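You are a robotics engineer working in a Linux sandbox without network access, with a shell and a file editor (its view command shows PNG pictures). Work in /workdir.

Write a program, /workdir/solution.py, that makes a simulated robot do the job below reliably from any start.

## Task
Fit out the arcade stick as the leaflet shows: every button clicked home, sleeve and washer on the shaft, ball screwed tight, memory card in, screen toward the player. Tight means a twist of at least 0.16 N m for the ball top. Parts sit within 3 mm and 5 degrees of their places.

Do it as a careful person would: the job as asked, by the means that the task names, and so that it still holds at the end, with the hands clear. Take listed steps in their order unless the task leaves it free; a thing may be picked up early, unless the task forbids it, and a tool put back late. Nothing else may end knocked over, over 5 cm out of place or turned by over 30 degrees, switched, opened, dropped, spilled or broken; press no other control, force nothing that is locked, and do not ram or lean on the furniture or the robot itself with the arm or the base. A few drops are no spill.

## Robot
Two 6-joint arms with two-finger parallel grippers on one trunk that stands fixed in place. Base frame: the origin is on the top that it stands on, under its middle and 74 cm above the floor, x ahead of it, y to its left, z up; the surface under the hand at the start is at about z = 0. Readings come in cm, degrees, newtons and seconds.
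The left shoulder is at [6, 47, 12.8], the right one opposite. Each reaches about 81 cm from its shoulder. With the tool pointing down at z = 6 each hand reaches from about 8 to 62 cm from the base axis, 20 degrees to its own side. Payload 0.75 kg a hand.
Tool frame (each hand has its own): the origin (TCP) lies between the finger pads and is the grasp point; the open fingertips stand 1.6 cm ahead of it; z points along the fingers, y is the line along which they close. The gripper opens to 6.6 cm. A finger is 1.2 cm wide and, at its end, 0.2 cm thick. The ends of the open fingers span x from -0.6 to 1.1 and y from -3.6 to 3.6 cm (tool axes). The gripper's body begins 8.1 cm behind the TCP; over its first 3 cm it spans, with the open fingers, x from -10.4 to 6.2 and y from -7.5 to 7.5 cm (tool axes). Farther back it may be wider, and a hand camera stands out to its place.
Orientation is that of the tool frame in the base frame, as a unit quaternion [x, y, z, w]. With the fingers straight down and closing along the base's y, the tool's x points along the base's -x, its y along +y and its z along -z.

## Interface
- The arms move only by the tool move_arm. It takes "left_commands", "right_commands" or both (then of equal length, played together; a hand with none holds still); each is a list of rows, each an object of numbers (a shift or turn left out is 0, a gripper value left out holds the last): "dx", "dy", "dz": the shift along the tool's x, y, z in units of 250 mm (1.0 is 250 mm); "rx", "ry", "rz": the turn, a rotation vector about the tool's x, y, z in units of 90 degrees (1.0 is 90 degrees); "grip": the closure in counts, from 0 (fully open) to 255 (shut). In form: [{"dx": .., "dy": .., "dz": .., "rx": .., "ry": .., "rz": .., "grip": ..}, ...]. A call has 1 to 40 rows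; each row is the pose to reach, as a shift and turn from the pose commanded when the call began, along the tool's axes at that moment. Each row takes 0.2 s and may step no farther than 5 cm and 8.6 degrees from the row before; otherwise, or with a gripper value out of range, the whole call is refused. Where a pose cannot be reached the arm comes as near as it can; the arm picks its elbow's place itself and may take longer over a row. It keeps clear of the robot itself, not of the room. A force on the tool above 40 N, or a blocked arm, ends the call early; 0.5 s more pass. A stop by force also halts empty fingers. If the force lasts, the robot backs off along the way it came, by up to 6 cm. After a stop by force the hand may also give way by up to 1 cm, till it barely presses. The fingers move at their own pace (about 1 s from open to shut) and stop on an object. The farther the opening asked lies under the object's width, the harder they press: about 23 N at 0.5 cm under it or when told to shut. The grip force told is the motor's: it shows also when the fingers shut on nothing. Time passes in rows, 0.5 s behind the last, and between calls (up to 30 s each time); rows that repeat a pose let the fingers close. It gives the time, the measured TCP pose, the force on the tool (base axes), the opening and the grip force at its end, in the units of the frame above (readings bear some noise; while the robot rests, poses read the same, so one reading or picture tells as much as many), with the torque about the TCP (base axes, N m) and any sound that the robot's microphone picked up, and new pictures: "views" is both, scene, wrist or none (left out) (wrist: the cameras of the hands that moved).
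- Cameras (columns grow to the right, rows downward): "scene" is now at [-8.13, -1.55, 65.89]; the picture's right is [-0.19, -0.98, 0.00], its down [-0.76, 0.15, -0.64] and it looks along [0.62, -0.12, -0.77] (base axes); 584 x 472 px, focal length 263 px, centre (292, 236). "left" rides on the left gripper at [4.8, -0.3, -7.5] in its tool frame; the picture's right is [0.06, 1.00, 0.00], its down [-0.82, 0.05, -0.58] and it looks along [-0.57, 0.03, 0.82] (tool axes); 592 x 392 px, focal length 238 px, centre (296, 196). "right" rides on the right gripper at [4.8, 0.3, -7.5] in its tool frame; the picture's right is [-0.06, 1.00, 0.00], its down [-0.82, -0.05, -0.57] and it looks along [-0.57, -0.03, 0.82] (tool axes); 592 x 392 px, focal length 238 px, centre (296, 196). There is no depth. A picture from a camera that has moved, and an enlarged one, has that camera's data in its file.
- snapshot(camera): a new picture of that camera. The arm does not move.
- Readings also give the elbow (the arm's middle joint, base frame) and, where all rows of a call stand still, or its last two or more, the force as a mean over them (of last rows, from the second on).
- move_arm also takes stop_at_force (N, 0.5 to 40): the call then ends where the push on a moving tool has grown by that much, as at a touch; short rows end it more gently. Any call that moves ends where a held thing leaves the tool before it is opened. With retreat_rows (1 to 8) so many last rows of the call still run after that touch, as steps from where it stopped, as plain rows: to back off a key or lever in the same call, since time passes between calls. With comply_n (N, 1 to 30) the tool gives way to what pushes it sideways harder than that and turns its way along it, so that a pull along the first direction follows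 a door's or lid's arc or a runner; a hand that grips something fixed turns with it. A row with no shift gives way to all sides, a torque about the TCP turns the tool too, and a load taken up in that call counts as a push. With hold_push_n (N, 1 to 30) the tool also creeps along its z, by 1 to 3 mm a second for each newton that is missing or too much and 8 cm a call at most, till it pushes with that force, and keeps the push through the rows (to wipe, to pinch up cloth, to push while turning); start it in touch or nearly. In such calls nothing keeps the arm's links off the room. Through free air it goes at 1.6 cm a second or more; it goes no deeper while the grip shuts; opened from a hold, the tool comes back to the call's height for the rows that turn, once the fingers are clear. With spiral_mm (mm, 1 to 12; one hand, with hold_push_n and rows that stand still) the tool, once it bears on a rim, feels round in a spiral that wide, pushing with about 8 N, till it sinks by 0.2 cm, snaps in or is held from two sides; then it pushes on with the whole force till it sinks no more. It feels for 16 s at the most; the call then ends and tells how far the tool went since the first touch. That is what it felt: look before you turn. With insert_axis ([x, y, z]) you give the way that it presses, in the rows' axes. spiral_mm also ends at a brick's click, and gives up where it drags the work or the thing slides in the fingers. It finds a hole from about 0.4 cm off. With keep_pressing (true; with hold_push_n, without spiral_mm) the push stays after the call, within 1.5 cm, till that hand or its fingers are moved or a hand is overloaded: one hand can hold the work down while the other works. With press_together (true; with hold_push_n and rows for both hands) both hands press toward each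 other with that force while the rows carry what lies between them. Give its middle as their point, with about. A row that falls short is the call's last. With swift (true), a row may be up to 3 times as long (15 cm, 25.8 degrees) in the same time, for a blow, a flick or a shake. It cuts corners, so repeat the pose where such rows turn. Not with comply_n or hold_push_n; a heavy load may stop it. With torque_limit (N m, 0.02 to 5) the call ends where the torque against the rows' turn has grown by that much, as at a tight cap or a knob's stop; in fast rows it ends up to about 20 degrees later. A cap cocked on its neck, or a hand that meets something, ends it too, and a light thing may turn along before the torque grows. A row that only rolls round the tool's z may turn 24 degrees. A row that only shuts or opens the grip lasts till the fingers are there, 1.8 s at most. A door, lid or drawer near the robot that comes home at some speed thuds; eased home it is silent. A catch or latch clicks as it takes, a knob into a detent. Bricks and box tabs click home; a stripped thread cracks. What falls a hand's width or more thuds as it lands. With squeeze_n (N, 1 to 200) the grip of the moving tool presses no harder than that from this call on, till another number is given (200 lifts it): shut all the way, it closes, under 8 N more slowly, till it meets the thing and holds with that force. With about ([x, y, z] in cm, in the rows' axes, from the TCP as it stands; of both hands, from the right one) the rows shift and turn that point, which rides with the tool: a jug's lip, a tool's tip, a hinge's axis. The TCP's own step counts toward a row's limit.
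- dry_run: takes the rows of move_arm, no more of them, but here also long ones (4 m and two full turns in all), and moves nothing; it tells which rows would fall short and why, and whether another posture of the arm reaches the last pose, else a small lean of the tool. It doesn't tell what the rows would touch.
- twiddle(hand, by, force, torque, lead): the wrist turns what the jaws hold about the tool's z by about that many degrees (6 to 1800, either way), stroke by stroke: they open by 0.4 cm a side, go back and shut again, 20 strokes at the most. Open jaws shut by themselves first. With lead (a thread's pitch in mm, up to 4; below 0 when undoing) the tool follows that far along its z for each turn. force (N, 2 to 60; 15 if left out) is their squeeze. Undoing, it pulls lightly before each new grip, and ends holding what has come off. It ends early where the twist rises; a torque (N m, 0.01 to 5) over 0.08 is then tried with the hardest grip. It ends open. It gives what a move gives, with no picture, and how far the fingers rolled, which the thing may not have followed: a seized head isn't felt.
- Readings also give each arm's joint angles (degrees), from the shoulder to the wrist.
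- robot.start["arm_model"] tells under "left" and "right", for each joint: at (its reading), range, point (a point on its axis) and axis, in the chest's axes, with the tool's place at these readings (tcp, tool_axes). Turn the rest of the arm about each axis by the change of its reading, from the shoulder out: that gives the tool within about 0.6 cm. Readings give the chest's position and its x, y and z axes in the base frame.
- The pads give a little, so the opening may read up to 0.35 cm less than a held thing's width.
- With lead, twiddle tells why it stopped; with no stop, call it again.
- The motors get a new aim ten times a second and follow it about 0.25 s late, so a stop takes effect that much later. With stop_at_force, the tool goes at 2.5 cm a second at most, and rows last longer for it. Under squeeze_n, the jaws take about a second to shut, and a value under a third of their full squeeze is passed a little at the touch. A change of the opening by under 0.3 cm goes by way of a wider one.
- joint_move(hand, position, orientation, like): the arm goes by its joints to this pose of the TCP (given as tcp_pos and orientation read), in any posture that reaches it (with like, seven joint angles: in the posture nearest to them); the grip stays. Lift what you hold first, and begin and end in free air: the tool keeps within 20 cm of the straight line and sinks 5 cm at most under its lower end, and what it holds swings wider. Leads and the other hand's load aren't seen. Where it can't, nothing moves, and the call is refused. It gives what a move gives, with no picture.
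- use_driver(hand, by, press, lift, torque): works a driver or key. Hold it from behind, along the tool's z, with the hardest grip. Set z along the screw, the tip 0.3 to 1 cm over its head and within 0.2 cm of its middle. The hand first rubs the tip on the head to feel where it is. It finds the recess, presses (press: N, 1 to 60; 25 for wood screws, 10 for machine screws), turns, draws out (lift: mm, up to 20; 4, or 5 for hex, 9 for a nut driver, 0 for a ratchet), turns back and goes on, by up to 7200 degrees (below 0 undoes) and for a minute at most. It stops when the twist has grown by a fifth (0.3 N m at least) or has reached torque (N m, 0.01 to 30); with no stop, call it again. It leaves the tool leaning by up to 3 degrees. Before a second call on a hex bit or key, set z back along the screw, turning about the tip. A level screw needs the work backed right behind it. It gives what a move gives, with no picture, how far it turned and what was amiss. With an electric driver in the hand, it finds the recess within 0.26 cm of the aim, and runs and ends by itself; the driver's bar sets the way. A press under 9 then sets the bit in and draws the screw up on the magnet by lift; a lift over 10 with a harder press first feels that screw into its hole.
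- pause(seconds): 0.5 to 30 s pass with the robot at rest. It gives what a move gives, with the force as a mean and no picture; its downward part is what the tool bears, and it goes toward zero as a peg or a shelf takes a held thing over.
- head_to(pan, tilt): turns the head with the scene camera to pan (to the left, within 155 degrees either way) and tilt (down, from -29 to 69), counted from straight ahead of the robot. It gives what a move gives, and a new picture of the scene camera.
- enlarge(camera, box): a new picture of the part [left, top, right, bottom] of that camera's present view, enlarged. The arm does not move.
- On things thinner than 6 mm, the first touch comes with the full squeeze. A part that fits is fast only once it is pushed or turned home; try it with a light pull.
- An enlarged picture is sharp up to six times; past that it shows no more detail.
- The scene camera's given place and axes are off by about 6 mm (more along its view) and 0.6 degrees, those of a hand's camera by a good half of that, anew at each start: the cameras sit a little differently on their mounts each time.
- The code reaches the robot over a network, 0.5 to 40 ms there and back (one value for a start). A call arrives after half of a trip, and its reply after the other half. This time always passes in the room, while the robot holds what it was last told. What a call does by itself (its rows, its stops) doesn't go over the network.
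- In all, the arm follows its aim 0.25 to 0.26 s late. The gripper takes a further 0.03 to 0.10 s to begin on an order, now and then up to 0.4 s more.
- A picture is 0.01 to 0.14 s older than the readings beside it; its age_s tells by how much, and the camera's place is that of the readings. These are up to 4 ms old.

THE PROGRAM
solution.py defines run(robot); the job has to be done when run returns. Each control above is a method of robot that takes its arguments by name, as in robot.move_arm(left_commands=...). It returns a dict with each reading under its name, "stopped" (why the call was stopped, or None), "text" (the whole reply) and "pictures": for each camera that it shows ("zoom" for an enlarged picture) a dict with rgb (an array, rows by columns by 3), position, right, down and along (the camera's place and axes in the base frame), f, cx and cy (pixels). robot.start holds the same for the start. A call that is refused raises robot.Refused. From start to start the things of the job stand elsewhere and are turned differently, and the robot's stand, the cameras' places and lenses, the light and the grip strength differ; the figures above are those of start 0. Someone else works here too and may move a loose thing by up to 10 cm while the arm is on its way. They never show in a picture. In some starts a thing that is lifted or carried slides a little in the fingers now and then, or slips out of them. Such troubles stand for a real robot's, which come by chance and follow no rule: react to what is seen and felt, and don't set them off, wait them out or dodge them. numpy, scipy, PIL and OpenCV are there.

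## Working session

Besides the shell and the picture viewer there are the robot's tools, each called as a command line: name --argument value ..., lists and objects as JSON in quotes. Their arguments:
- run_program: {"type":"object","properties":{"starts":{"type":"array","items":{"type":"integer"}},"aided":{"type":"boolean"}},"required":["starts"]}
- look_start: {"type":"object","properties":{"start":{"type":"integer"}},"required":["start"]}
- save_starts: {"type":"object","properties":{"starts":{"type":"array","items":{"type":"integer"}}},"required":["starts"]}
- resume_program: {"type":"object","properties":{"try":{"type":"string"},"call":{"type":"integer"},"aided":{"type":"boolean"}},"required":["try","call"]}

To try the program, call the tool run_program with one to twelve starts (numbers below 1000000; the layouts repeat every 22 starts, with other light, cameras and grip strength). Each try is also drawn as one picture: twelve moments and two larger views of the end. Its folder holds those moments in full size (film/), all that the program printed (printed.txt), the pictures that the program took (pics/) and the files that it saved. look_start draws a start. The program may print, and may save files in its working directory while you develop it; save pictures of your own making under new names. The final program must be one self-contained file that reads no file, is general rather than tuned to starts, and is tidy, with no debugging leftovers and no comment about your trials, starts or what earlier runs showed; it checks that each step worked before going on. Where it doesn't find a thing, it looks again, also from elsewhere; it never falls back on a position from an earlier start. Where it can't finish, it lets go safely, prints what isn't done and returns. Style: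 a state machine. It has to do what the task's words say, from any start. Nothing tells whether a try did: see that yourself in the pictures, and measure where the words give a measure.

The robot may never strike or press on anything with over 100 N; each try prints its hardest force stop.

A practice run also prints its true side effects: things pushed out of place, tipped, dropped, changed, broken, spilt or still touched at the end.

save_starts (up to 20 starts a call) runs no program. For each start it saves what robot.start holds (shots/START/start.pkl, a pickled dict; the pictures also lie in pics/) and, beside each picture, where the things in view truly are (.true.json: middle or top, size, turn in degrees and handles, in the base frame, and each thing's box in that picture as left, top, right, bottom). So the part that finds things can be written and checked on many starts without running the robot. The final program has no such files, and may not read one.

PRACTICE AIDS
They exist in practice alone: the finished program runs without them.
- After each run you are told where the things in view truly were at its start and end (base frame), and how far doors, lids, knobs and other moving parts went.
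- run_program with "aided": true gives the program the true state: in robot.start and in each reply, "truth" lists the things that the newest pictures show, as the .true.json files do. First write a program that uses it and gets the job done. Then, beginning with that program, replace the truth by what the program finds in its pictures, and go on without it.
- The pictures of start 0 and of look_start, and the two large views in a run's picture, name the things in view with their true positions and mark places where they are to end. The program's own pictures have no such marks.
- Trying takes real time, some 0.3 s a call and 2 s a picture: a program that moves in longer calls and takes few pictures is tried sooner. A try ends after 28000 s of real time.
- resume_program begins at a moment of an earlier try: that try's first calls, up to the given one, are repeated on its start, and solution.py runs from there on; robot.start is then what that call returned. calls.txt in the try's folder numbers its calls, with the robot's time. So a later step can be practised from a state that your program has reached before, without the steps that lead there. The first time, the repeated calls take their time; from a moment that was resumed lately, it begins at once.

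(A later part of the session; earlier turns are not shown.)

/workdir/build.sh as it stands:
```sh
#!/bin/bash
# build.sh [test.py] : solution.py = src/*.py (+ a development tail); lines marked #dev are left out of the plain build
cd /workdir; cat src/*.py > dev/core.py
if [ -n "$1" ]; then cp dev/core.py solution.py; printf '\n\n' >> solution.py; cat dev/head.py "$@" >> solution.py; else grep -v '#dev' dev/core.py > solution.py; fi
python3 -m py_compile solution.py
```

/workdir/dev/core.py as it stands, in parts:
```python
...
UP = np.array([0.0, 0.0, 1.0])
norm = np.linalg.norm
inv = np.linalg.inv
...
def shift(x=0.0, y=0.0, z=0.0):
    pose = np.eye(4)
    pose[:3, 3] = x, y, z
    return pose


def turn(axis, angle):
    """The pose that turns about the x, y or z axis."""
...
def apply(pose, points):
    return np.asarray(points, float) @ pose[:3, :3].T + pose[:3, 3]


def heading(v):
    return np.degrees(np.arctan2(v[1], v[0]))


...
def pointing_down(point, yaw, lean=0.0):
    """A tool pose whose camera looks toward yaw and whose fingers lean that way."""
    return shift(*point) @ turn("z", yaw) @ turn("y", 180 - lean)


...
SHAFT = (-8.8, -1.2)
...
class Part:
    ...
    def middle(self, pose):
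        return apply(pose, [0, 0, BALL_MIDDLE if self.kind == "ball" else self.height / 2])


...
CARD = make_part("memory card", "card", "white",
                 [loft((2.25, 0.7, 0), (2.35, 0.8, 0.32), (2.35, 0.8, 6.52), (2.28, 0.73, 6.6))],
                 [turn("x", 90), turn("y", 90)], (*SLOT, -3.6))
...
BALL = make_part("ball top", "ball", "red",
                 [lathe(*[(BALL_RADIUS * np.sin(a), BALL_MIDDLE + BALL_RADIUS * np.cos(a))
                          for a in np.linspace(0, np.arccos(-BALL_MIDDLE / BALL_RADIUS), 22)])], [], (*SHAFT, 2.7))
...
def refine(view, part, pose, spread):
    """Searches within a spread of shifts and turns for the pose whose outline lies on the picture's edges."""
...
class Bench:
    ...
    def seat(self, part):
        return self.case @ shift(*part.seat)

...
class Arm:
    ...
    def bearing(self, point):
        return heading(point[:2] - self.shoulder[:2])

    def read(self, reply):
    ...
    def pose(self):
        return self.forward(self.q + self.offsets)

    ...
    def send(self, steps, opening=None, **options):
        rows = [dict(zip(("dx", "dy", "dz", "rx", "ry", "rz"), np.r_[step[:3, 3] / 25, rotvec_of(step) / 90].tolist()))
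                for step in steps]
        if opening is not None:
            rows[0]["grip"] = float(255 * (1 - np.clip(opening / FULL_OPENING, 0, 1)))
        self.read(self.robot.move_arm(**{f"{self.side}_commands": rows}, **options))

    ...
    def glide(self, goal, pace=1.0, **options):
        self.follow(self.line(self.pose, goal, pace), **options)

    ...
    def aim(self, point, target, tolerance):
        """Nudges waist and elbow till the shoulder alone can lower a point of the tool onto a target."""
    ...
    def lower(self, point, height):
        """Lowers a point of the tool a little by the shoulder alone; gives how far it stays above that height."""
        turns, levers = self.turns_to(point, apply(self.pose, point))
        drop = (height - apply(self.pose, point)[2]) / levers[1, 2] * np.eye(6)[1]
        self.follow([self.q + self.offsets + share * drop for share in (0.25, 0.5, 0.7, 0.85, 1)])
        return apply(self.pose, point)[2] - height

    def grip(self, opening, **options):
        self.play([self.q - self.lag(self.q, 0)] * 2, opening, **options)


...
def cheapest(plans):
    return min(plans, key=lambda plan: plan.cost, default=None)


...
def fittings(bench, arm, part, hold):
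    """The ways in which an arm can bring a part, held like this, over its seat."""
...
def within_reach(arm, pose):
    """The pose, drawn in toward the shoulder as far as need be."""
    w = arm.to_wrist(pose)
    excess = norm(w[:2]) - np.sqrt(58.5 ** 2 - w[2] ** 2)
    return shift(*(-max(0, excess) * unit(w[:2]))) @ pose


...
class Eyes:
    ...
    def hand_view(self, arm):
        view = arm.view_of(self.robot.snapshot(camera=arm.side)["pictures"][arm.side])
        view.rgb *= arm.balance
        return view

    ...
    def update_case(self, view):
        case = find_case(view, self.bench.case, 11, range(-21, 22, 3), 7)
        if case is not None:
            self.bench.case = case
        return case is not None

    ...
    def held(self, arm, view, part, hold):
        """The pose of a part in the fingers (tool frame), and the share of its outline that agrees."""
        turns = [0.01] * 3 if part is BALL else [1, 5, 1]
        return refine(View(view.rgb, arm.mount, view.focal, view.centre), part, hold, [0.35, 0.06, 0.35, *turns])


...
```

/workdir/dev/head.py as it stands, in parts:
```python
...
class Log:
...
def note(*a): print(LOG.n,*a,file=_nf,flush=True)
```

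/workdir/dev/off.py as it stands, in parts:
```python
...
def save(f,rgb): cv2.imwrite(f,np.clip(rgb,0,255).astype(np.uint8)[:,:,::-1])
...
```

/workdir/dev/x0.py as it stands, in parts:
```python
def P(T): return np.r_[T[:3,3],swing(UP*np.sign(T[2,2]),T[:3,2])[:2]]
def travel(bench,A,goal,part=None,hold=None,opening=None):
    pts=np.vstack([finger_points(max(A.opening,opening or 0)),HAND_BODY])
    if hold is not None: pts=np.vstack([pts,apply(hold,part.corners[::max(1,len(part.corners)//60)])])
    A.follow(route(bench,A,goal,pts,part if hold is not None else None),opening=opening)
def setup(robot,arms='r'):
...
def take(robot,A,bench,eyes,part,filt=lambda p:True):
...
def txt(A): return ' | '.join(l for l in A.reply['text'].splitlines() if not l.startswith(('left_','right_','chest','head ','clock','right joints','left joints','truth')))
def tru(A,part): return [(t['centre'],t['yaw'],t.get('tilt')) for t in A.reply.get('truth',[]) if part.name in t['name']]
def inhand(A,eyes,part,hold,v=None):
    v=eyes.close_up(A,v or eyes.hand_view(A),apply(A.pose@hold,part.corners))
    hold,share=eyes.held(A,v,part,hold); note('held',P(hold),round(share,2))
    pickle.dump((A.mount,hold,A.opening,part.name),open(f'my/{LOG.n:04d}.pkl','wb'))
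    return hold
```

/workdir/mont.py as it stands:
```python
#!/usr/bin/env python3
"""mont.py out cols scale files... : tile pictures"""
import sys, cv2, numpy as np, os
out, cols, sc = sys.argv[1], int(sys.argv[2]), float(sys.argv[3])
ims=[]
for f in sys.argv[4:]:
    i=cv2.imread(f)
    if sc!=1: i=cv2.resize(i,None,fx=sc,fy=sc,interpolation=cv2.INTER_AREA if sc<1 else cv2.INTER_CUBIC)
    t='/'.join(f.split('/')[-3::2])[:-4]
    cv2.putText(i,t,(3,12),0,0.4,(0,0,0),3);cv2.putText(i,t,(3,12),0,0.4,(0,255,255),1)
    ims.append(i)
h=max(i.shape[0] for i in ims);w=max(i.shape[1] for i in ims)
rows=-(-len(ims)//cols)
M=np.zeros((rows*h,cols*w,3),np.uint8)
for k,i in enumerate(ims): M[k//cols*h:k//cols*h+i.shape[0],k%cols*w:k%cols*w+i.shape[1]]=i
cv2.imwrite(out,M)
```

View /tmp/m1.png

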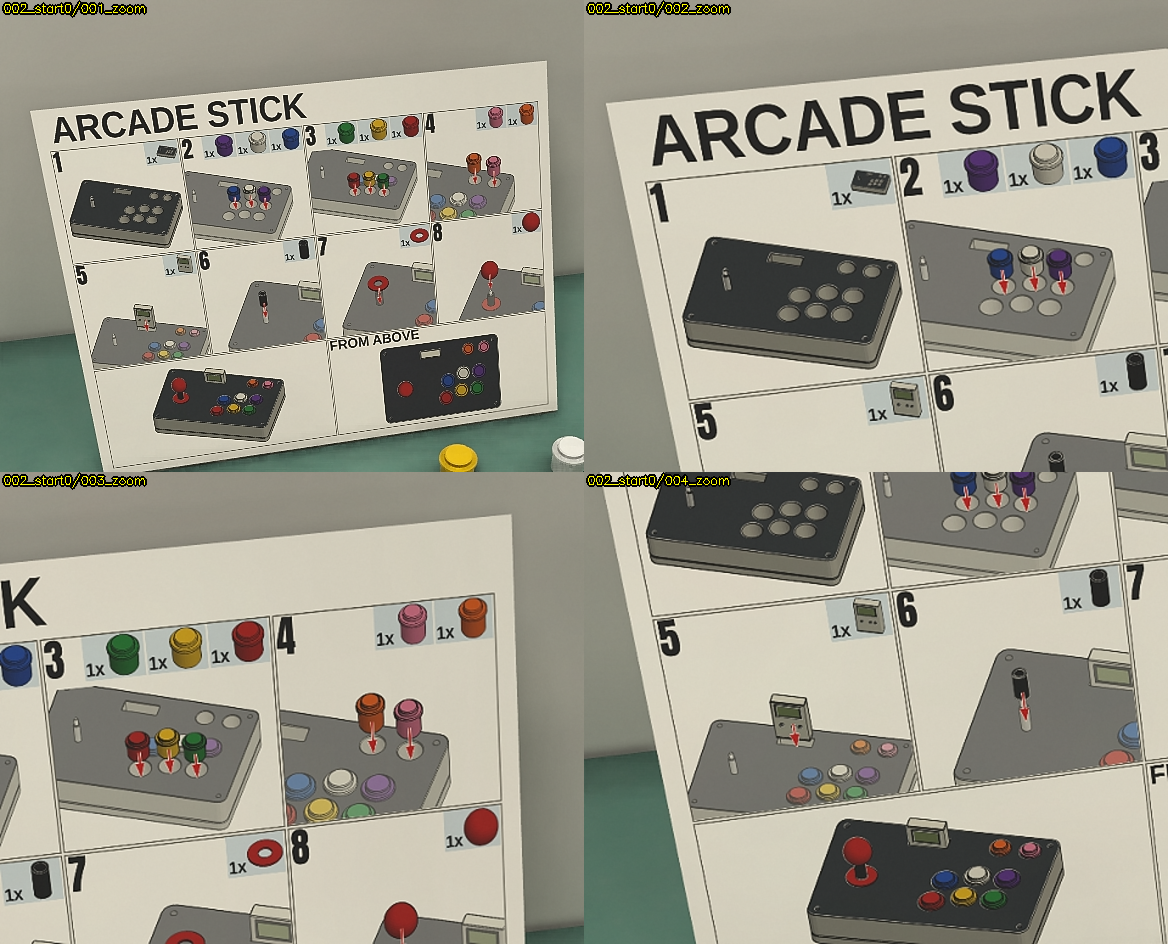

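```bash
cd /workdir && cat > dev/t7.py <<'E'
def roll(A,by,pace,opening=None,**o):
    n=int(abs(by)/pace)+1
    A.send([turn('z',a) for a in np.linspace(0,by,n+1)[1:]],opening,**o)
    if A.reply['stopped']: A.command=A.q.copy()
    else: A.command[5]+=by
def run(robot):
    robot=Log(robot); L,A,bench,eyes=setup(robot); part=BALL
    hold=take(robot,A,bench,eyes,part,lambda p:p.tool[2,2]<-0.999); del bench.loose[part]
    plan=cheapest(fittings(bench,A,part,hold))
    yaw=heading((inv(bench.case)@plan.pose)[:,0]); entry=top=3.5
    goal=lambda z:bench.case@shift(*part.seat[:2],z)@turn('z',yaw)@inv(hold)
    at=lambda:P(inv(bench.case@shift(*part.seat[:2]))@A.pose@hold)
    tq=lambda:A.reply['right_ft_torque']
    travel(bench,A,goal(top+2.5),part,hold); v=eyes.hand_view(A); eyes.update_case(v); hold=eyes.held(A,v,part,hold)[0]; A.glide(goal(top+0.6))
    v=eyes.hand_view(A); eyes.update_case(v); hold=inhand(A,eyes,part,hold,v)
    A.aim(hold[:3,3],apply(goal(entry),hold[:3,3]),0.055); note('aimed',at(),tru(A,part))
    A.lower(hold[:3,3],apply(goal(entry-0.45),hold[:3,3])[2]); note('lowered',at(),A.force,txt(A),tru(A,part))
    for k in range(14):
        roll(A,150-A.command[5],12 if k==0 else 23,torque_limit=0.12); stop=A.reply['stopped']
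        note('rolled',k,at(),A.force,tq(),A.q[5]-A.command[5],txt(A),tru(A,part),A.reply['clock'])
        if stop or abs(A.q[5]-A.command[5])>1.0: break
        A.grip(4.6); roll(A,-150-A.command[5],23)
        v=eyes.hand_view(A); eyes.update_case(v); ball,share=refine(v,BALL,bench.seat(BALL)@shift(z=0.35),[0.03,0.03,0.4,.01,.01,.01])
        rel=inv(A.pose)@ball; note('ball',P(inv(bench.case@shift(*SHAFT))@ball),share,'in tool',P(rel),tru(A,part))
        G=A.pose; G[:3,3]=BALL.middle(ball)+0.5*UP
        if norm((G-A.pose)[:2,3])>0.1 or abs((G-A.pose)[2,3])>0.3: A.glide(G); note('recentred',P(inv(A.pose)@ball))
        A.grip(0,squeeze_n=8); note('grip',A.opening,A.reply['right_grasp_force'],A.force,tq())
    A.grip(4.6); roll(A,-60-A.command[5],23); A.grip(0,squeeze_n=200); note('grip',A.opening,A.reply['right_grasp_force'],A.force,tq())
    for k in range(40):
        roll(A,0.5 if k<8 else 2 if k<25 else 6,1); v=eyes.hand_view(A) if k%4==0 else 0
        note('tight',k,round(A.q[5],1),round(A.q[5]-A.command[5],2),tq(),txt(A),tru(A,part),[(t['centre'],t['yaw']) for t in A.reply.get('truth',[]) if 'case' in t['name']])
    A.grip(4.6); A.glide(shift(z=5)@A.pose); eyes.hand_view(A)
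E
./build.sh dev/x0.py dev/t7.py
```

```text
(no output)
```

run_program --starts '[5]' --aided true

```text
start 5: the program ran to its end; ended at 122 s after 92 calls; force stops 0; side effects: none; picture: runs/018_start5/film.png
truly, at the start (base frame, cm): arcade stick case middle [27.8, -13.4, 4.5], turned -89.0 degrees; shaft sleeve middle [8.6, -18.0, 1.3], turned -26.0 degrees; dust washer middle [23.5, 10.6, 1.9], turned -94.0 degrees; memory card middle [38.1, 9.7, 3.3], turned -110.0 degrees; large red button middle [13.1, -30.5, 1.5], turned 118.0 degrees; large yellow button middle [29.9, -32.2, 1.5], turned -99.0 degrees; large green button middle [25.8, -46.8, 1.5], turned -52.0 degrees; large blue button middle [53.7, -43.9, 1.5], turned -171.0 degrees; large white button middle [40.0, -36.1, 1.5], turned 150.0 degrees; large purple button middle [13.5, -11.0, 1.5], turned 54.0 degrees; small orange button middle [25.0, -38.8, 1.5], turned 1.0 degrees; small pink button middle [40.8, -17.1, 1.5], turned -130.0 degrees; ball top middle [11.2, 2.7, 1.6], turned -14.0 degrees; leaflet middle [59.2, 53.0, 13.3], turned -90.0 degrees; red scrap tray middle [36.3, 34.0, 1.3], turned -90.0 degrees; new fan middle [23.3, 35.5, 2.8], turned -90.0 degrees
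truly, at the end (base frame, cm): arcade stick case middle [27.8, -13.3, 4.5], turned -89.0 degrees; shaft sleeve middle [8.6, -18.0, 1.3], turned -26.0 degrees; dust washer middle [23.5, 10.6, 1.9], turned -94.0 degrees; memory card middle [38.1, 9.7, 3.3], turned -110.0 degrees; large red button middle [13.1, -30.5, 1.5], turned 118.0 degrees; large yellow button middle [29.9, -32.2, 1.5], turned -99.0 degrees; large green button middle [25.8, -46.8, 1.5], turned -52.0 degrees; large blue button middle [53.7, -43.9, 1.5], turned -171.0 degrees; large white button middle [40.0, -36.1, 1.5], turned 150.0 degrees; large purple button middle [13.5, -11.0, 1.5], turned 54.0 degrees; small orange button middle [25.0, -38.8, 1.5], turned 1.0 degrees; small pink button middle [40.8, -17.1, 1.5], turned -130.0 degrees; ball top middle [26.4, -4.6, 10.1], turned 138.0 degrees; peg holder middle [23.5, 10.6, 1.2], turned -94.0 degrees; new fan middle [23.3, 35.5, 2.8], turned -90.0 degrees; fan holder middle [23.3, 35.5, 0.9], turned -90.0 degrees
```

```bash
cd /workdir && cut -c1-300 runs/018_start5/notes.txt | tail -n +3
```

```text
13 plan ball top 0.03 [11.46  2.97  1.87  0.   -0.  ]
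15 see [11.11  3.29 -0.46] 0.95
17 see [10.99  3.18  0.01] 0.83
20 gripped [ 0.06  0.03  0.06 -0.21 -0.13] 3.35 hold [ 0.09  0.02  2.12 -0.08  0.09]
26 held [ 0.22 -0.01  1.93 -0.08  0.09] 0.8
28 aimed [ 0.01  0.03  4.13 -0.13 -0.08] [([26.4, -4.6, 11.0], -55.0, 0)]
29 lowered [ 0.05 -0.03  3.4  -0.6  -0.84] [-0.3 -1.3 -1.3]  [([26.4, -4.6, 10.3], -55.0, 0)]
30 rolled 0 [ 0.13 -0.08  3.35 -0.92 -1.78] [ -5.5 -10.3   1.5] [0.01, 0.4, 0.1] -0.5454885544423576  [([26.4, -4.6, 10.2], -159.0, 0)] 49.5
33 ball [ 0.01 -0.03  3.24 -0.   -0.  ] 0.875 in tool [-0.08 -0.36  2.07  0.95  1.79] [([26.4, -4.6, 10.2], -159.0, 0)]
34 recentred [ 0.01 -0.1   2.1   0.95  1.79]
35 grip 3.39 5.6 [-0.1 -1.5  0.2] [0.1, -0.03, 0.01]
36 rolled 1 [-0.09  0.14  3.45 -0.92 -1.44] [ 0.2 -1.6  0.5] [0.01, 0.0, 0.03] -1.1561197799019851  [([26.4, -4.6, 10.2], -94.0, 0)] 59.5
39 grip 3.31 23.2 [-1.  -0.7  0.8] [-0.06, -0.04, 0.07]
41 tight 0 -59.3 -0.38 [-0.11, 0.0, 0.05]  [([26.4, -4.6, 10.2], -95.0, 0)] [([27.8, -13.4, 4.5], -89.0)]
42 tight 1 -59.3 -0.9 [-0.09, 0.01, 0.03]  [([26.4, -4.6, 10.2], -95.0, 0)] [([27.8, -13.4, 4.5], -89.0)]
43 tight 2 -58.4 -0.47 [-0.07, 0.0, 0.07]  [([26.4, -4.6, 10.2], -96.0, 0)] [([27.8, -13.4, 4.5], -89.0)]
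44 tight 3 -57.8 -0.36 [-0.09, 0.02, 0.06]  [([26.4, -4.6, 10.2], -97.0, 0)] [([27.8, -13.4, 4.5], -89.0)]
46 tight 4 -57.4 -0.44 [-0.13, -0.02, 0.02]  [([26.4, -4.6, 10.2], -97.0, 0)] [([27.8, -13.4, 4.5], -89.0)]
47 tight 5 -56.9 -0.44 [-0.09, -0.04, 0.06]  [([26.4, -4.6, 10.2], -98.0, 0)] [([27.8, -13.4, 4.5], -89.0)]
48 tight 6 -56.0 -0.02 [-0.04, 0.14, 0.03]  [([26.4, -4.6, 10.2], -99.0, 0)] [([27.8, -13.4, 4.5], -89.0)]
49 tight 7 -56.0 -0.52 [0.15, -0.08, 0.08]  [([26.4, -4.6, 10.2], -99.0, 0)] [([27.8, -13.4, 4.5], -89.0)]
51 tight 8 -54.0 -0.53 [-0.16, 0.04, 0.02]  [([26.4, -4.6, 10.2], -101.0, 0)] [([27.8, -13.4, 4.5], -89.0)]
52 tight 9 -52.0 -0.55 [0.11, -0.01, 0.05]  [([26.4, -4.6, 10.2], -103.0, 0)] [([27.8, -13.4, 4.5], -89.0)]
53 tight 10 -49.6 -0.14 [-0.12, 0.19, 0.02]  [([26.4, -4.6, 10.2], -105.0, 0)] [([27.8, -13.4, 4.5], -89.0)]
54 tight 11 -47.6 -0.18 [-0.16, 0.31, 0.02]  [([26.4, -4.6, 10.2], -107.0, 0)] [([27.8, -13.4, 4.5], -89.0)]
56 tight 12 -46.1 -0.7 [-0.2, 0.15, 0.08]  [([26.4, -4.6, 10.2], -108.0, 0)] [([27.8, -13.4, 4.5], -89.0)]
57 tight 13 -44.2 -0.8 [-0.21, 0.11, 0.04]  [([26.4, -4.6, 10.2], -110.0, 0)] [([27.8, -13.4, 4.5], -89.0)]
58 tight 14 -42.0 -0.53 [0.08, 0.1, 0.06]  [([26.4, -4.6, 10.2], -113.0, 0)] [([27.8, -13.4, 4.5], -89.0)]
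59 tight 15 -39.8 -0.32 [0.06, 0.21, 0.03]  [([26.4, -4.6, 10.2], -115.0, 0)] [([27.8, -13.4, 4.5], -89.0)]
61 tight 16 -37.7 -0.29 [-0.15, 0.36, 0.03]  [([26.4, -4.6, 10.2], -117.0, 0)] [([27.8, -13.4, 4.5], -89.0)]
62 tight 17 -36.1 -0.68 [0.05, 0.06, 0.06]  [([26.4, -4.6, 10.2], -118.0, 0)] [([27.8, -13.4, 4.5], -89.0)]
63 tight 18 -33.8 -0.4 [-0.16, 0.32, 0.02]  [([26.4, -4.6, 10.1], -121.0, 0)] [([27.8, -13.4, 4.5], -89.0)]
64 tight 19 -31.9 -0.47 [-0.1, 0.33, 0.02]  [([26.4, -4.6, 10.1], -123.0, 0)] [([27.8, -13.4, 4.5], -89.0)]
66 tight 20 -29.8 -0.37 [-0.15, 0.31, 0.04]  [([26.4, -4.6, 10.1], -125.0, 0)] [([27.8, -13.4, 4.5], -89.0)]
67 tight 21 -28.0 -0.6 [0.12, 0.0, 0.07]  [([26.4, -4.6, 10.1], -127.0, 0)] [([27.8, -13.4, 4.5], -89.0)]
68 tight 22 -26.0 -0.59 [-0.13, 0.26, 0.05]  [([26.4, -4.6, 10.1], -129.0, 0)] [([27.8, -13.4, 4.5], -89.0)]
69 tight 23 -23.6 -0.11 [-0.08, 0.33, 0.04]  [([26.4, -4.6, 10.1], -131.0, 0)] [([27.8, -13.4, 4.5], -89.0)]
71 tight 24 -22.1 -0.7 [-0.13, 0.09, 0.05]  [([26.4, -4.6, 10.1], -132.0, 0)] [([27.8, -13.4, 4.5], -89.0)]
72 tight 25 -15.9 -0.41 [0.19, 0.13, 0.01]  [([26.4, -4.6, 10.1], -139.0, 0)] [([27.8, -13.4, 4.5], -89.0)]
73 tight 26 -9.7 -0.23 [0.17, 0.13, 0.03]  [([26.4, -4.6, 10.1], -145.0, 0)] [([27.8, -13.4, 4.5], -89.0)]
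74 tight 27 -3.8 -0.32 [-0.04, 0.21, 0.04]  [([26.4, -4.6, 10.1], -151.0, 0)] [([27.8, -13.4, 4.5], -89.0)]
76 tight 28 2.3 -0.22 [-0.06, 0.21, 0.0]  [([26.4, -4.6, 10.1], -157.0, 0)] [([27.8, -13.4, 4.5], -89.0)]
77 tight 29 8.4 -0.2 [0.21, 0.17, 0.03]  [([26.4, -4.6, 10.1], -163.0, 0)] [([27.8, -13.3, 4.5], -89.0)]
78 tight 30 14.2 -0.4 [0.01, 0.21, 0.04]  [([26.4, -4.6, 10.1], -169.0, 0)] [([27.8, -13.3, 4.5], -89.0)]
79 tight 31 20.3 -0.24 [0.25, 0.12, 0.03]  [([26.4, -4.6, 10.1], -175.0, 0)] [([27.8, -13.3, 4.5], -89.0)]
81 tight 32 26.3 -0.21 [0.29, 0.13, 0.04]  [([26.4, -4.6, 10.1], 179.0, 0)] [([27.8, -13.3, 4.5], -89.0)]
82 tight 33 32.3 -0.22 [0.29, 0.11, 0.05]  [([26.4, -4.6, 10.1], 174.0, 0)] [([27.8, -13.3, 4.5], -89.0)]
83 tight 34 38.0 -0.56 [0.2, -0.04, 0.04]  [([26.4, -4.6, 10.1], 168.0, 0)] [([27.8, -13.3, 4.5], -89.0)]
84 tight 35 44.2 -0.33 [0.06, 0.15, 0.0]  [([26.4, -4.6, 10.1], 162.0, 0)] [([27.8, -13.3, 4.5], -89.0)]
86 tight 36 50.2 -0.4 [0.31, 0.05, 0.05]  [([26.4, -4.6, 10.1], 156.0, 0)] [([27.8, -13.3, 4.5], -89.0)]
87 tight 37 56.3 -0.26 [0.47, 0.08, 0.05]  [([26.4, -4.6, 10.1], 150.0, 0)] [([27.8, -13.3, 4.5], -89.0)]
88 tight 38 62.4 -0.16 [0.3, 0.05, 0.02]  [([26.4, -4.6, 10.1], 144.0, 0)] [([27.8, -13.3, 4.5], -89.0)]
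89 tight 39 68.1 -0.5 [0.36, 0.04, 0.04]  [([26.4, -4.6, 10.1], 138.0, 0)] [([27.8, -13.3, 4.5], -89.0)]
```

```bash
cd /workdir && grep -h calib runs/01[4-8]*/notes.txt | cut -c1-220; python3 - <<'E'
s=open('dev/t7.py').read()
s=s.replace("""        roll(A,150-A.command[5],12 if k==0 else 23,torque_limit=0.12); stop=A.reply['stopped']
""","""        if k in (1,2):
            for j in range(2): roll(A,100,23); note('mid',A.force,tq())
        roll(A,150-A.command[5],12 if k==0 else 23,torque_limit=0.12); stop=A.reply['stopped']
""").replace("if stop or abs(A.q[5]-A.command[5])>1.0: break","if stop or abs(tq()[2])>0.14: break").replace("for k in range(40)","for k in range(30)").replace("0.5 if k<8 else 2 if k<25 else 6","1 if k<10 else 2 if k<20 else 6")
open('dev/t7.py','w').write(s)
E
./build.sh dev/x0.py dev/t7.py
```

```text
13 calib right [-0.22  0.32 -0.45  0.64  1.35  0.41  0.19  0.19  0.01  0.43 -0.59 -0.01  0.02 -0.13] mount [ 4.15  0.19 -6.74] res [0.01 0.03 0.02 0.1  0.06 0.01]
13 calib right [-0.15  0.01 -0.18  1.36  0.24 -0.42  0.   -0.11 -0.01  0.03 -0.24 -0.05  0.02 -0.  ] mount [ 4.59  0.01 -7.34] res [0.01 0.01 0.01 0.03 0.03 0.02]
13 calib right [-0.34  0.18 -0.18  1.45  1.13 -0.29 -0.13  0.   -0.01 -0.07 -0.39 -0.04  0.02  0.  ] mount [ 4.32  0.21 -7.13] res [0.07 0.03 0.03 0.04 0.02 0.01]
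13 calib left [-0.18 -0.22 -0.12  0.05 -1.86  0.17  0.02 -0.02  0.   -0.22  0.29 -0.04  0.08  0.03] mount [ 4.93 -0.5  -7.  ] res [0.71 2.96 0.19 0.33 0.67 1.47]
20 calib right [-0.5   0.6  -0.36  0.42  1.95  0.03 -0.06  0.06  0.    0.89  0.23 -0.03 -0.02 -0.07] mount [ 4.81  0.76 -7.77] res [0.01 0.03 0.01 0.03 0.06 0.01]
13 calib left [-0.19 -0.18 -0.09  0.08 -2.05  0.1   0.03 -0.07  0.   -0.24  0.34 -0.04  0.09  0.  ] mount [ 4.93 -0.49 -7.01] res [0.01 0.01 0.05 0.05 0.02 0.02]
20 calib right [-0.51  0.59 -0.34  0.42  1.91  0.   -0.06  0.09  0.    0.9   0.23 -0.02 -0.01 -0.05] mount [ 4.81  0.76 -7.75] res [0.02 0.02 0.02 0.03 0.06 0.01]
13 calib right [-0.18  0.14 -0.13  1.34  0.06 -0.45  0.01 -0.09 -0.01 -0.01 -0.26 -0.06  0.01 -0.  ] mount [ 4.59  0.01 -7.35] res [0.01 0.02 0.03 0.02 0.04 0.02]
13 calib right [-0.4   0.02  0.16  1.57  1.08  2.49 -0.17 -0.04  0.06 -0.2  -0.1   0.28  0.02 -0.04] mount [ 4.33  0.2  -7.11] res [3.97 7.75 0.04 0.03 0.04 0.03]
13 calib right [-0.17  0.1  -0.09  1.32  0.03 -0.43 -0.01 -0.09 -0.01  0.01 -0.26 -0.05  0.03 -0.01] mount [ 4.59  0.01 -7.35] res [0.   0.02 0.01 0.04 0.03 0.01]
```

run_program --starts '[5]' --aided true

```text
start 5: the program ran to its end; ended at 173 s after 120 calls; force stops 0; side effects: none; picture: runs/019_start5/film.png
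truly, at the start (base frame, cm): arcade stick case middle [27.8, -13.4, 4.5], turned -89.0 degrees; shaft sleeve middle [8.6, -18.0, 1.3], turned -26.0 degrees; dust washer middle [23.5, 10.6, 1.9], turned -94.0 degrees; memory card middle [38.1, 9.7, 3.3], turned -110.0 degrees; large red button middle [13.1, -30.5, 1.5], turned 118.0 degrees; large yellow button middle [29.9, -32.2, 1.5], turned -99.0 degrees; large green button middle [25.8, -46.8, 1.5], turned -52.0 degrees; large blue button middle [53.7, -43.9, 1.5], turned -171.0 degrees; large white button middle [40.0, -36.1, 1.5], turned 150.0 degrees; large purple button middle [13.5, -11.0, 1.5], turned 54.0 degrees; small orange button middle [25.0, -38.8, 1.5], turned 1.0 degrees; small pink button middle [40.8, -17.1, 1.5], turned -130.0 degrees; ball top middle [11.2, 2.7, 1.6], turned -14.0 degrees; leaflet middle [59.2, 53.0, 13.3], turned -90.0 degrees; red scrap tray middle [36.3, 34.0, 1.3], turned -90.0 degrees; new fan middle [23.3, 35.5, 2.8], turned -90.0 degrees
truly, at the end (base frame, cm): arcade stick case middle [27.7, -13.4, 4.5], turned -88.0 degrees; shaft sleeve middle [8.6, -18.0, 1.3], turned -26.0 degrees; dust washer middle [23.5, 10.6, 1.9], turned -94.0 degrees; memory card middle [38.1, 9.7, 3.3], turned -110.0 degrees; large red button middle [13.1, -30.5, 1.5], turned 118.0 degrees; large yellow button middle [29.9, -32.2, 1.5], turned -99.0 degrees; large green button middle [25.8, -46.8, 1.5], turned -52.0 degrees; large white button middle [40.0, -36.1, 1.5], turned 150.0 degrees; large purple button middle [13.5, -11.0, 1.5], turned 54.0 degrees; small orange button middle [25.0, -38.8, 1.5], turned 1.0 degrees; small pink button middle [40.8, -17.1, 1.5], turned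 -130.0 degrees; ball top middle [26.3, -4.6, 9.7], turned -54.0 degrees; peg holder middle [23.5, 10.6, 1.2], turned -94.0 degrees; new fan middle [23.3, 35.5, 2.8], turned -90.0 degrees; fan holder middle [23.3, 35.5, 0.9], turned -90.0 degrees; red scrap tray middle [36.3, 34.0, 1.3], turned -90.0 degrees
```

```bash
cd /workdir && cut -c1-300 runs/019_start5/notes.txt | tail -n +9
```

```text
29 lowered [ 0.01 -0.03  3.41 -0.15 -0.57] [-2.  -3.8  0.2]  [([26.4, -4.6, 10.3], -54.0, 0)]
30 rolled 0 [ 0.06 -0.08  3.38 -0.58 -0.88] [ -7.2 -13.9   8.2] [-0.02, 0.26, 0.1] -0.7134953745631663  [([26.4, -4.6, 10.2], -159.0, 0)] 48.8
33 ball [ 0.01 -0.03  3.24 -0.   -0.  ] 0.890625 in tool [-0.12 -0.34  2.14  0.76  0.85] [([26.4, -4.6, 10.2], -159.0, 0)]
34 recentred [-0.01 -0.09  2.12  0.65  0.83]
35 grip 3.39 4.6 [ 0.4 -1.   0.2] [-0.05, 0.0, 0.01]
36 mid [ 2.1  5.  -0.2] [0.04, -0.01, 0.04]
37 mid [ 2.   2.4 -0.1] [-0.02, -0.06, 0.04]
38 rolled 1 [-0.15  0.16  3.4  -0.29 -0.6 ] [-1.4 -2.5  0.2] [0.01, 0.01, 0.04] -0.8245899858562495  [([26.4, -4.6, 10.2], -95.0, 0)] 60.5
41 ball [ 0.01 -0.01  3.16 -0.   -0.  ] 0.875 in tool [-0.15 -0.21  2.31  0.79  0.63] [([26.4, -4.6, 10.2], -95.0, 0)]
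42 recentred [-0.08  0.01  2.18  0.76  0.39]
43 grip 3.51 1.4 [ 1.2 -1.6 -0.4] [0.07, -0.01, -0.03]
44 mid [-0.5 -1.2  0.2] [-0.06, 0.09, 0.01]
45 mid [ 0.5  0.3 -0.1] [-0.16, 0.04, 0.05]
46 rolled 2 [-0.3   0.16  3.31  0.02 -0.41] [ 1.  -0.4  0.4] [-0.1, 0.17, 0.06] -0.7497641895198512  [([26.3, -4.6, 10.1], -31.0, 0)] 71.8
49 ball [ 0.02 -0.03  3.06  0.   -0.  ] 0.90625 in tool [-0.27 -0.1   2.29  0.72  0.21] [([26.4, -4.6, 10.1], -31.0, 0)]
50 recentred [-0.18 -0.01  1.98  0.55  0.03]
51 grip 3.39 3.9 [ 0.  -1.7  1.6] [-0.06, -0.02, -0.01]
52 rolled 3 [-0.27  0.17  2.97  0.15 -0.19] [ 1.1  1.2 -0.3] [-0.07, 0.13, 0.04] -0.8220506893000277  [([26.3, -4.6, 10.0], 32.0, 0)] 82.2
55 ball [ 0.01 -0.01  2.99 -0.   -0.  ] 0.875 in tool [-0.2  -0.08  2.03  0.65  0.11] [([26.4, -4.6, 10.0], 32.0, 0)]
56 recentred [-0.   -0.08  2.    0.55  0.08]
57 grip 3.55 0.8 [-0.2 -1.  -1.9] [0.09, -0.04, 0.01]
58 rolled 4 [-0.15  0.12  3.04  0.19 -0.12] [-0.8 -2.3  0. ] [0.03, -0.01, 0.05] -0.8987416104405668  [([26.3, -4.6, 9.9], 94.0, 0)] 93.1
61 ball [ 0.   -0.02  2.92 -0.    0.  ] 0.875 in tool [-0.18 -0.18  2.18  0.48 -0.05] [([26.3, -4.6, 9.9], 94.0, 0)]
62 recentred [-0.13  0.05  2.1   0.44 -0.3 ]
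63 grip 3.35 6.5 [-0.5 -1.  -0.2] [-0.08, 0.05, 0.02]
64 rolled 5 [-0.31  0.18  3.04  0.58  0.11] [-0.3 -2.8 -0.8] [0.0, -0.01, 0.03] -0.879475048165574  [([26.3, -4.6, 9.8], 157.0, 0)] 103.6
67 ball [ 0.   -0.01  2.83  0.   -0.  ] 0.84375 in tool [-0.28 -0.13  2.24  0.64 -0.54] [([26.3, -4.6, 9.8], 156.0, 0)]
68 recentred [-0.07  0.04  2.02  0.58 -0.68]
69 grip 3.59 1.2 [ 1.4 -1.   0.2] [-0.07, -0.01, -0.05]
70 rolled 6 [-0.23  0.23  2.87  0.96  0.28] [0.9 1.8 1.4] [-0.08, 0.03, 0.02] -0.5712583656749928  [([26.3, -4.6, 9.7], -137.0, 0)] 113.9
73 ball [-0.   -0.01  2.77  0.   -0.  ] 0.859375 in tool [-0.23 -0.14  2.12  0.62 -0.91] [([26.3, -4.6, 9.7], -137.0, 0)]
74 recentred [-0.2   0.01  2.05  0.44 -1.09]
75 grip 3.55 1.1 [1.5 0.2 1.2] [-0.11, 0.03, 0.0]
76 rolled 7 [-0.34  0.01  2.81  0.81  0.53] [0.3 2.2 2. ] [-0.12, 0.02, -0.16] 0.0 stopped in row 14 (right hand): the torque grew by the amount asked; the commanded pose is now the measured one [([26.3, -4.6, 9.7], -44.0, 0)] 125.2
79 grip 3.35 22.7 [-0.6  0.5 -1.2] [0.12, -0.08, -0.07]
81 tight 0 -61.0 -1.63 [0.14, -0.03, 0.1]  [([26.3, -4.6, 9.7], -44.0, 0)] [([27.7, -13.4, 4.5], -88.0)]
82 tight 1 -60.7 -2.4 [0.06, -0.07, 0.26]  [([26.3, -4.6, 9.7], -44.0, 0)] [([27.7, -13.4, 4.5], -88.0)]
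83 tight 2 -59.7 -2.34 [0.06, -0.07, 0.26]  [([26.3, -4.6, 9.7], -45.0, 0)] [([27.7, -13.4, 4.5], -88.0)]
84 tight 3 -58.7 -2.31 [0.06, -0.03, 0.32]  [([26.3, -4.6, 9.7], -45.0, 0)] [([27.7, -13.4, 4.5], -88.0)]
86 tight 4 -57.6 -2.29 [0.08, -0.05, 0.27]  [([26.3, -4.6, 9.7], -46.0, 0)] [([27.7, -13.4, 4.5], -88.0)]
87 tight 5 -56.7 -2.35 [0.08, -0.03, 0.32]  [([26.3, -4.6, 9.7], -47.0, 0)] [([27.7, -13.4, 4.5], -88.0)]
88 tight 6 -55.8 -2.42 [0.08, -0.06, 0.32]  [([26.3, -4.6, 9.7], -47.0, 0)] [([27.7, -13.4, 4.5], -88.0)]
89 tight 7 -54.9 -2.51 [0.04, -0.05, 0.35]  [([26.3, -4.6, 9.7], -48.0, 0)] [([27.7, -13.4, 4.5], -88.0)]
91 tight 8 -53.8 -2.49 [-0.16, 0.05, 0.31]  [([26.3, -4.6, 9.7], -49.0, 0)] [([27.7, -13.4, 4.5], -88.0)]
92 tight 9 -52.8 -2.4 [0.02, -0.09, 0.32]  [([26.3, -4.6, 9.7], -50.0, 0)] [([27.7, -13.4, 4.5], -88.0)]
93 tight 10 -50.9 -2.54 [0.1, -0.05, 0.33]  [([26.3, -4.6, 9.7], -52.0, 0)] [([27.7, -13.4, 4.5], -88.0)]
94 tight 11 -48.9 -2.54 [-0.07, 0.04, 0.29]  [([26.3, -4.6, 9.7], -53.0, 0)] [([27.7, -13.4, 4.5], -88.0)]
96 tight 12 -47.3 -2.92 [-0.11, 0.08, 0.42]  [([26.3, -4.6, 9.7], -54.0, 0)] [([27.7, -13.4, 4.5], -88.0)]
97 tight 13 -45.4 -3.09 [0.09, -0.02, 0.48]  [([26.3, -4.6, 9.7], -54.0, 0)] [([27.7, -13.4, 4.5], -88.0)]
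98 tight 14 -43.5 -3.18 [0.08, -0.06, 0.47]  [([26.3, -4.6, 9.7], -54.0, 0)] [([27.7, -13.4, 4.5], -88.0)]
99 tight 15 -41.5 -3.11 [-0.03, -0.02, 0.45]  [([26.3, -4.6, 9.7], -54.0, 0)] [([27.7, -13.4, 4.5], -88.0)]
101 tight 16 -39.3 -2.98 [0.0, 0.04, 0.41]  [([26.3, -4.6, 9.7], -54.0, 0)] [([27.7, -13.4, 4.5], -88.0)]
102 tight 17 -37.2 -2.88 [-0.01, -0.01, 0.41]  [([26.3, -4.6, 9.7], -54.0, 0)] [([27.7, -13.4, 4.5], -88.0)]
103 tight 18 -35.2 -2.83 [0.01, -0.01, 0.36]  [([26.3, -4.6, 9.7], -54.0, 0)] [([27.7, -13.4, 4.5], -88.0)]
104 tight 19 -33.0 -2.62 [0.03, -0.04, 0.39]  [([26.3, -4.6, 9.7], -54.0, 0)] [([27.7, -13.4, 4.5], -88.0)]
106 tight 20 -27.0 -2.69 [-0.07, 0.03, 0.42]  [([26.3, -4.6, 9.7], -54.0, 0)] [([27.7, -13.4, 4.5], -88.0)]
107 tight 21 -21.2 -2.81 [0.08, 0.08, 0.43]  [([26.3, -4.6, 9.7], -54.0, 0)] [([27.7, -13.4, 4.5], -88.0)]
108 tight 22 -14.7 -2.4 [0.03, 0.02, 0.33]  [([26.3, -4.6, 9.7], -54.0, 0)] [([27.7, -13.4, 4.5], -88.0)]
109 tight 23 -8.9 -2.53 [0.0, 0.03, 0.26]  [([26.3, -4.6, 9.7], -54.0, 0)] [([27.7, -13.4, 4.5], -88.0)]
111 tight 24 -3.1 -2.78 [0.16, -0.1, 0.39]  [([26.3, -4.6, 9.7], -54.0, 0)] [([27.7, -13.4, 4.5], -88.0)]
112 tight 25 2.8 -2.83 [0.06, 0.06, 0.5]  [([26.3, -4.6, 9.7], -54.0, 0)] [([27.7, -13.4, 4.5], -88.0)]
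113 tight 26 9.2 -2.47 [0.08, 0.0, 0.39]  [([26.3, -4.6, 9.7], -54.0, 0)] [([27.7, -13.4, 4.5], -88.0)]
114 tight 27 15.7 -1.94 [0.08, 0.03, 0.29]  [([26.3, -4.6, 9.7], -54.0, 0)] [([27.7, -13.4, 4.5], -88.0)]
116 tight 28 20.7 -2.98 [0.07, 0.01, 0.52]  [([26.3, -4.6, 9.7], -54.0, 0)] [([27.7, -13.4, 4.5], -88.0)]
117 tight 29 27.1 -2.53 [0.08, -0.01, 0.41]  [([26.3, -4.6, 9.7], -54.0, 0)] [([27.7, -13.4, 4.5], -88.0)]
```

```bash
cd /workdir && cat > dev/t8.py <<'E'
def run(robot):
    robot=Log(robot); L,A,bench,eyes=setup(robot)
    for part in (BALL,CARD):
        t=[t for t in robot.start['truth'] if part.name in t['name']][0]; c=np.array(t['centre'])
        for d in (-120,-60,0,60,120):
            yaw=A.bearing(c)+d
            travel(bench,A,within_reach(A,pointing_down([c[0],c[1],12.5],yaw)@shift(4)))
            v=eyes.hand_view(A); pickle.dump((v,bench,A.mount,A.opening),open(f'my/{LOG.n:04d}.pkl','wb')) if 0 else np.save(f'my/{LOG.n:04d}.npy',np.r_[v.pose.ravel(),A.balance]); note(part.name,d,tru(A,part),t)
E
./build.sh dev/x0.py dev/t8.py
```

```text
(no output)
```

run_program --starts '[9]' --aided true

```text
start 9: the program ran to its end; ended at 78 s after 35 calls; force stops 0; side effects: none; picture: runs/020_start9/film.png
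truly, at the start (base frame, cm): arcade stick case middle [29.1, -15.8, 4.5], turned -93.0 degrees; shaft sleeve middle [9.1, 7.5, 0.7], turned 73.0 degrees; dust washer middle [18.9, 5.4, 1.9], turned -85.0 degrees; memory card middle [17.2, 14.2, 3.3], turned 179.0 degrees; large red button middle [13.7, -10.7, 1.5], turned 45.0 degrees; large yellow button middle [41.4, -34.8, 1.5], turned -36.0 degrees; large green button middle [13.8, -35.9, 1.5], turned -69.0 degrees; large blue button middle [45.2, -24.5, 1.5], turned -9.0 degrees; large white button middle [10.5, -23.8, 1.5], turned -60.0 degrees; large purple button middle [43.6, -14.4, 1.5], turned -148.0 degrees; small orange button middle [27.6, -46.8, 1.5], turned 7.0 degrees; small pink button middle [39.1, 4.7, 1.5], turned 2.0 degrees; ball top middle [25.3, 0.1, 1.7], turned -17.0 degrees; peg holder middle [18.9, 5.4, 1.2], turned -85.0 degrees; leaflet middle [59.8, -16.0, 13.3], turned -89.0 degrees; new fan middle [23.3, 35.5, 2.8], turned -90.0 degrees
truly, at the end (base frame, cm): arcade stick case middle [29.1, -15.8, 4.5], turned -93.0 degrees; shaft sleeve middle [9.1, 7.5, 0.7], turned 73.0 degrees; dust washer middle [18.9, 5.4, 1.9], turned -85.0 degrees; memory card middle [17.2, 14.2, 3.3], turned 179.0 degrees; large red button middle [13.7, -10.7, 1.5], turned 45.0 degrees; large yellow button middle [41.4, -34.8, 1.5], turned -36.0 degrees; large green button middle [13.8, -35.9, 1.5], turned -69.0 degrees; large blue button middle [45.2, -24.5, 1.5], turned -9.0 degrees; large white button middle [10.5, -23.8, 1.5], turned -60.0 degrees; large purple button middle [43.6, -14.4, 1.5], turned -148.0 degrees; small pink button middle [39.1, 4.7, 1.5], turned 2.0 degrees; ball top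 middle [25.3, 0.1, 1.7], turned -17.0 degrees; peg holder middle [18.9, 5.4, 1.2], turned -85.0 degrees; new fan middle [23.3, 35.5, 2.8], turned -90.0 degrees; fan holder middle [23.3, 35.5, 0.9], turned -90.0 degrees; red scrap tray middle [36.3, 34.0, 1.3], turned -90.0 degrees
```

```bash
cd /workdir && cut -c1-400 runs/020_start9/notes.txt | sed -n '3p;8p'; rm -f /tmp/m?.png; ./mont.py /tmp/m1.png 3 0.75 $(ls runs/020_start9/my/*.npy | sed 's/.npy/_right.png/')
```

```text
16 ball top -120 [([25.3, 0.1, 1.7], -17.0, 125)] {'name': 'ball top', 'centre': [25.3, 0.1, 1.7], 'size': [3.5, 3.5, 3.3], 'yaw': -17.0, 'tilt': 125, 'foot_top_z': [-1.3, 4.6]}
27 memory card -120 [([17.2, 14.2, 3.3], 179.0, 0)] {'name': 'memory card', 'centre': [17.2, 14.2, 3.3], 'size': [4.7, 1.6, 6.6], 'yaw': 179.0, 'tilt': 0, 'foot_top_z': [0.0, 6.6]}
```

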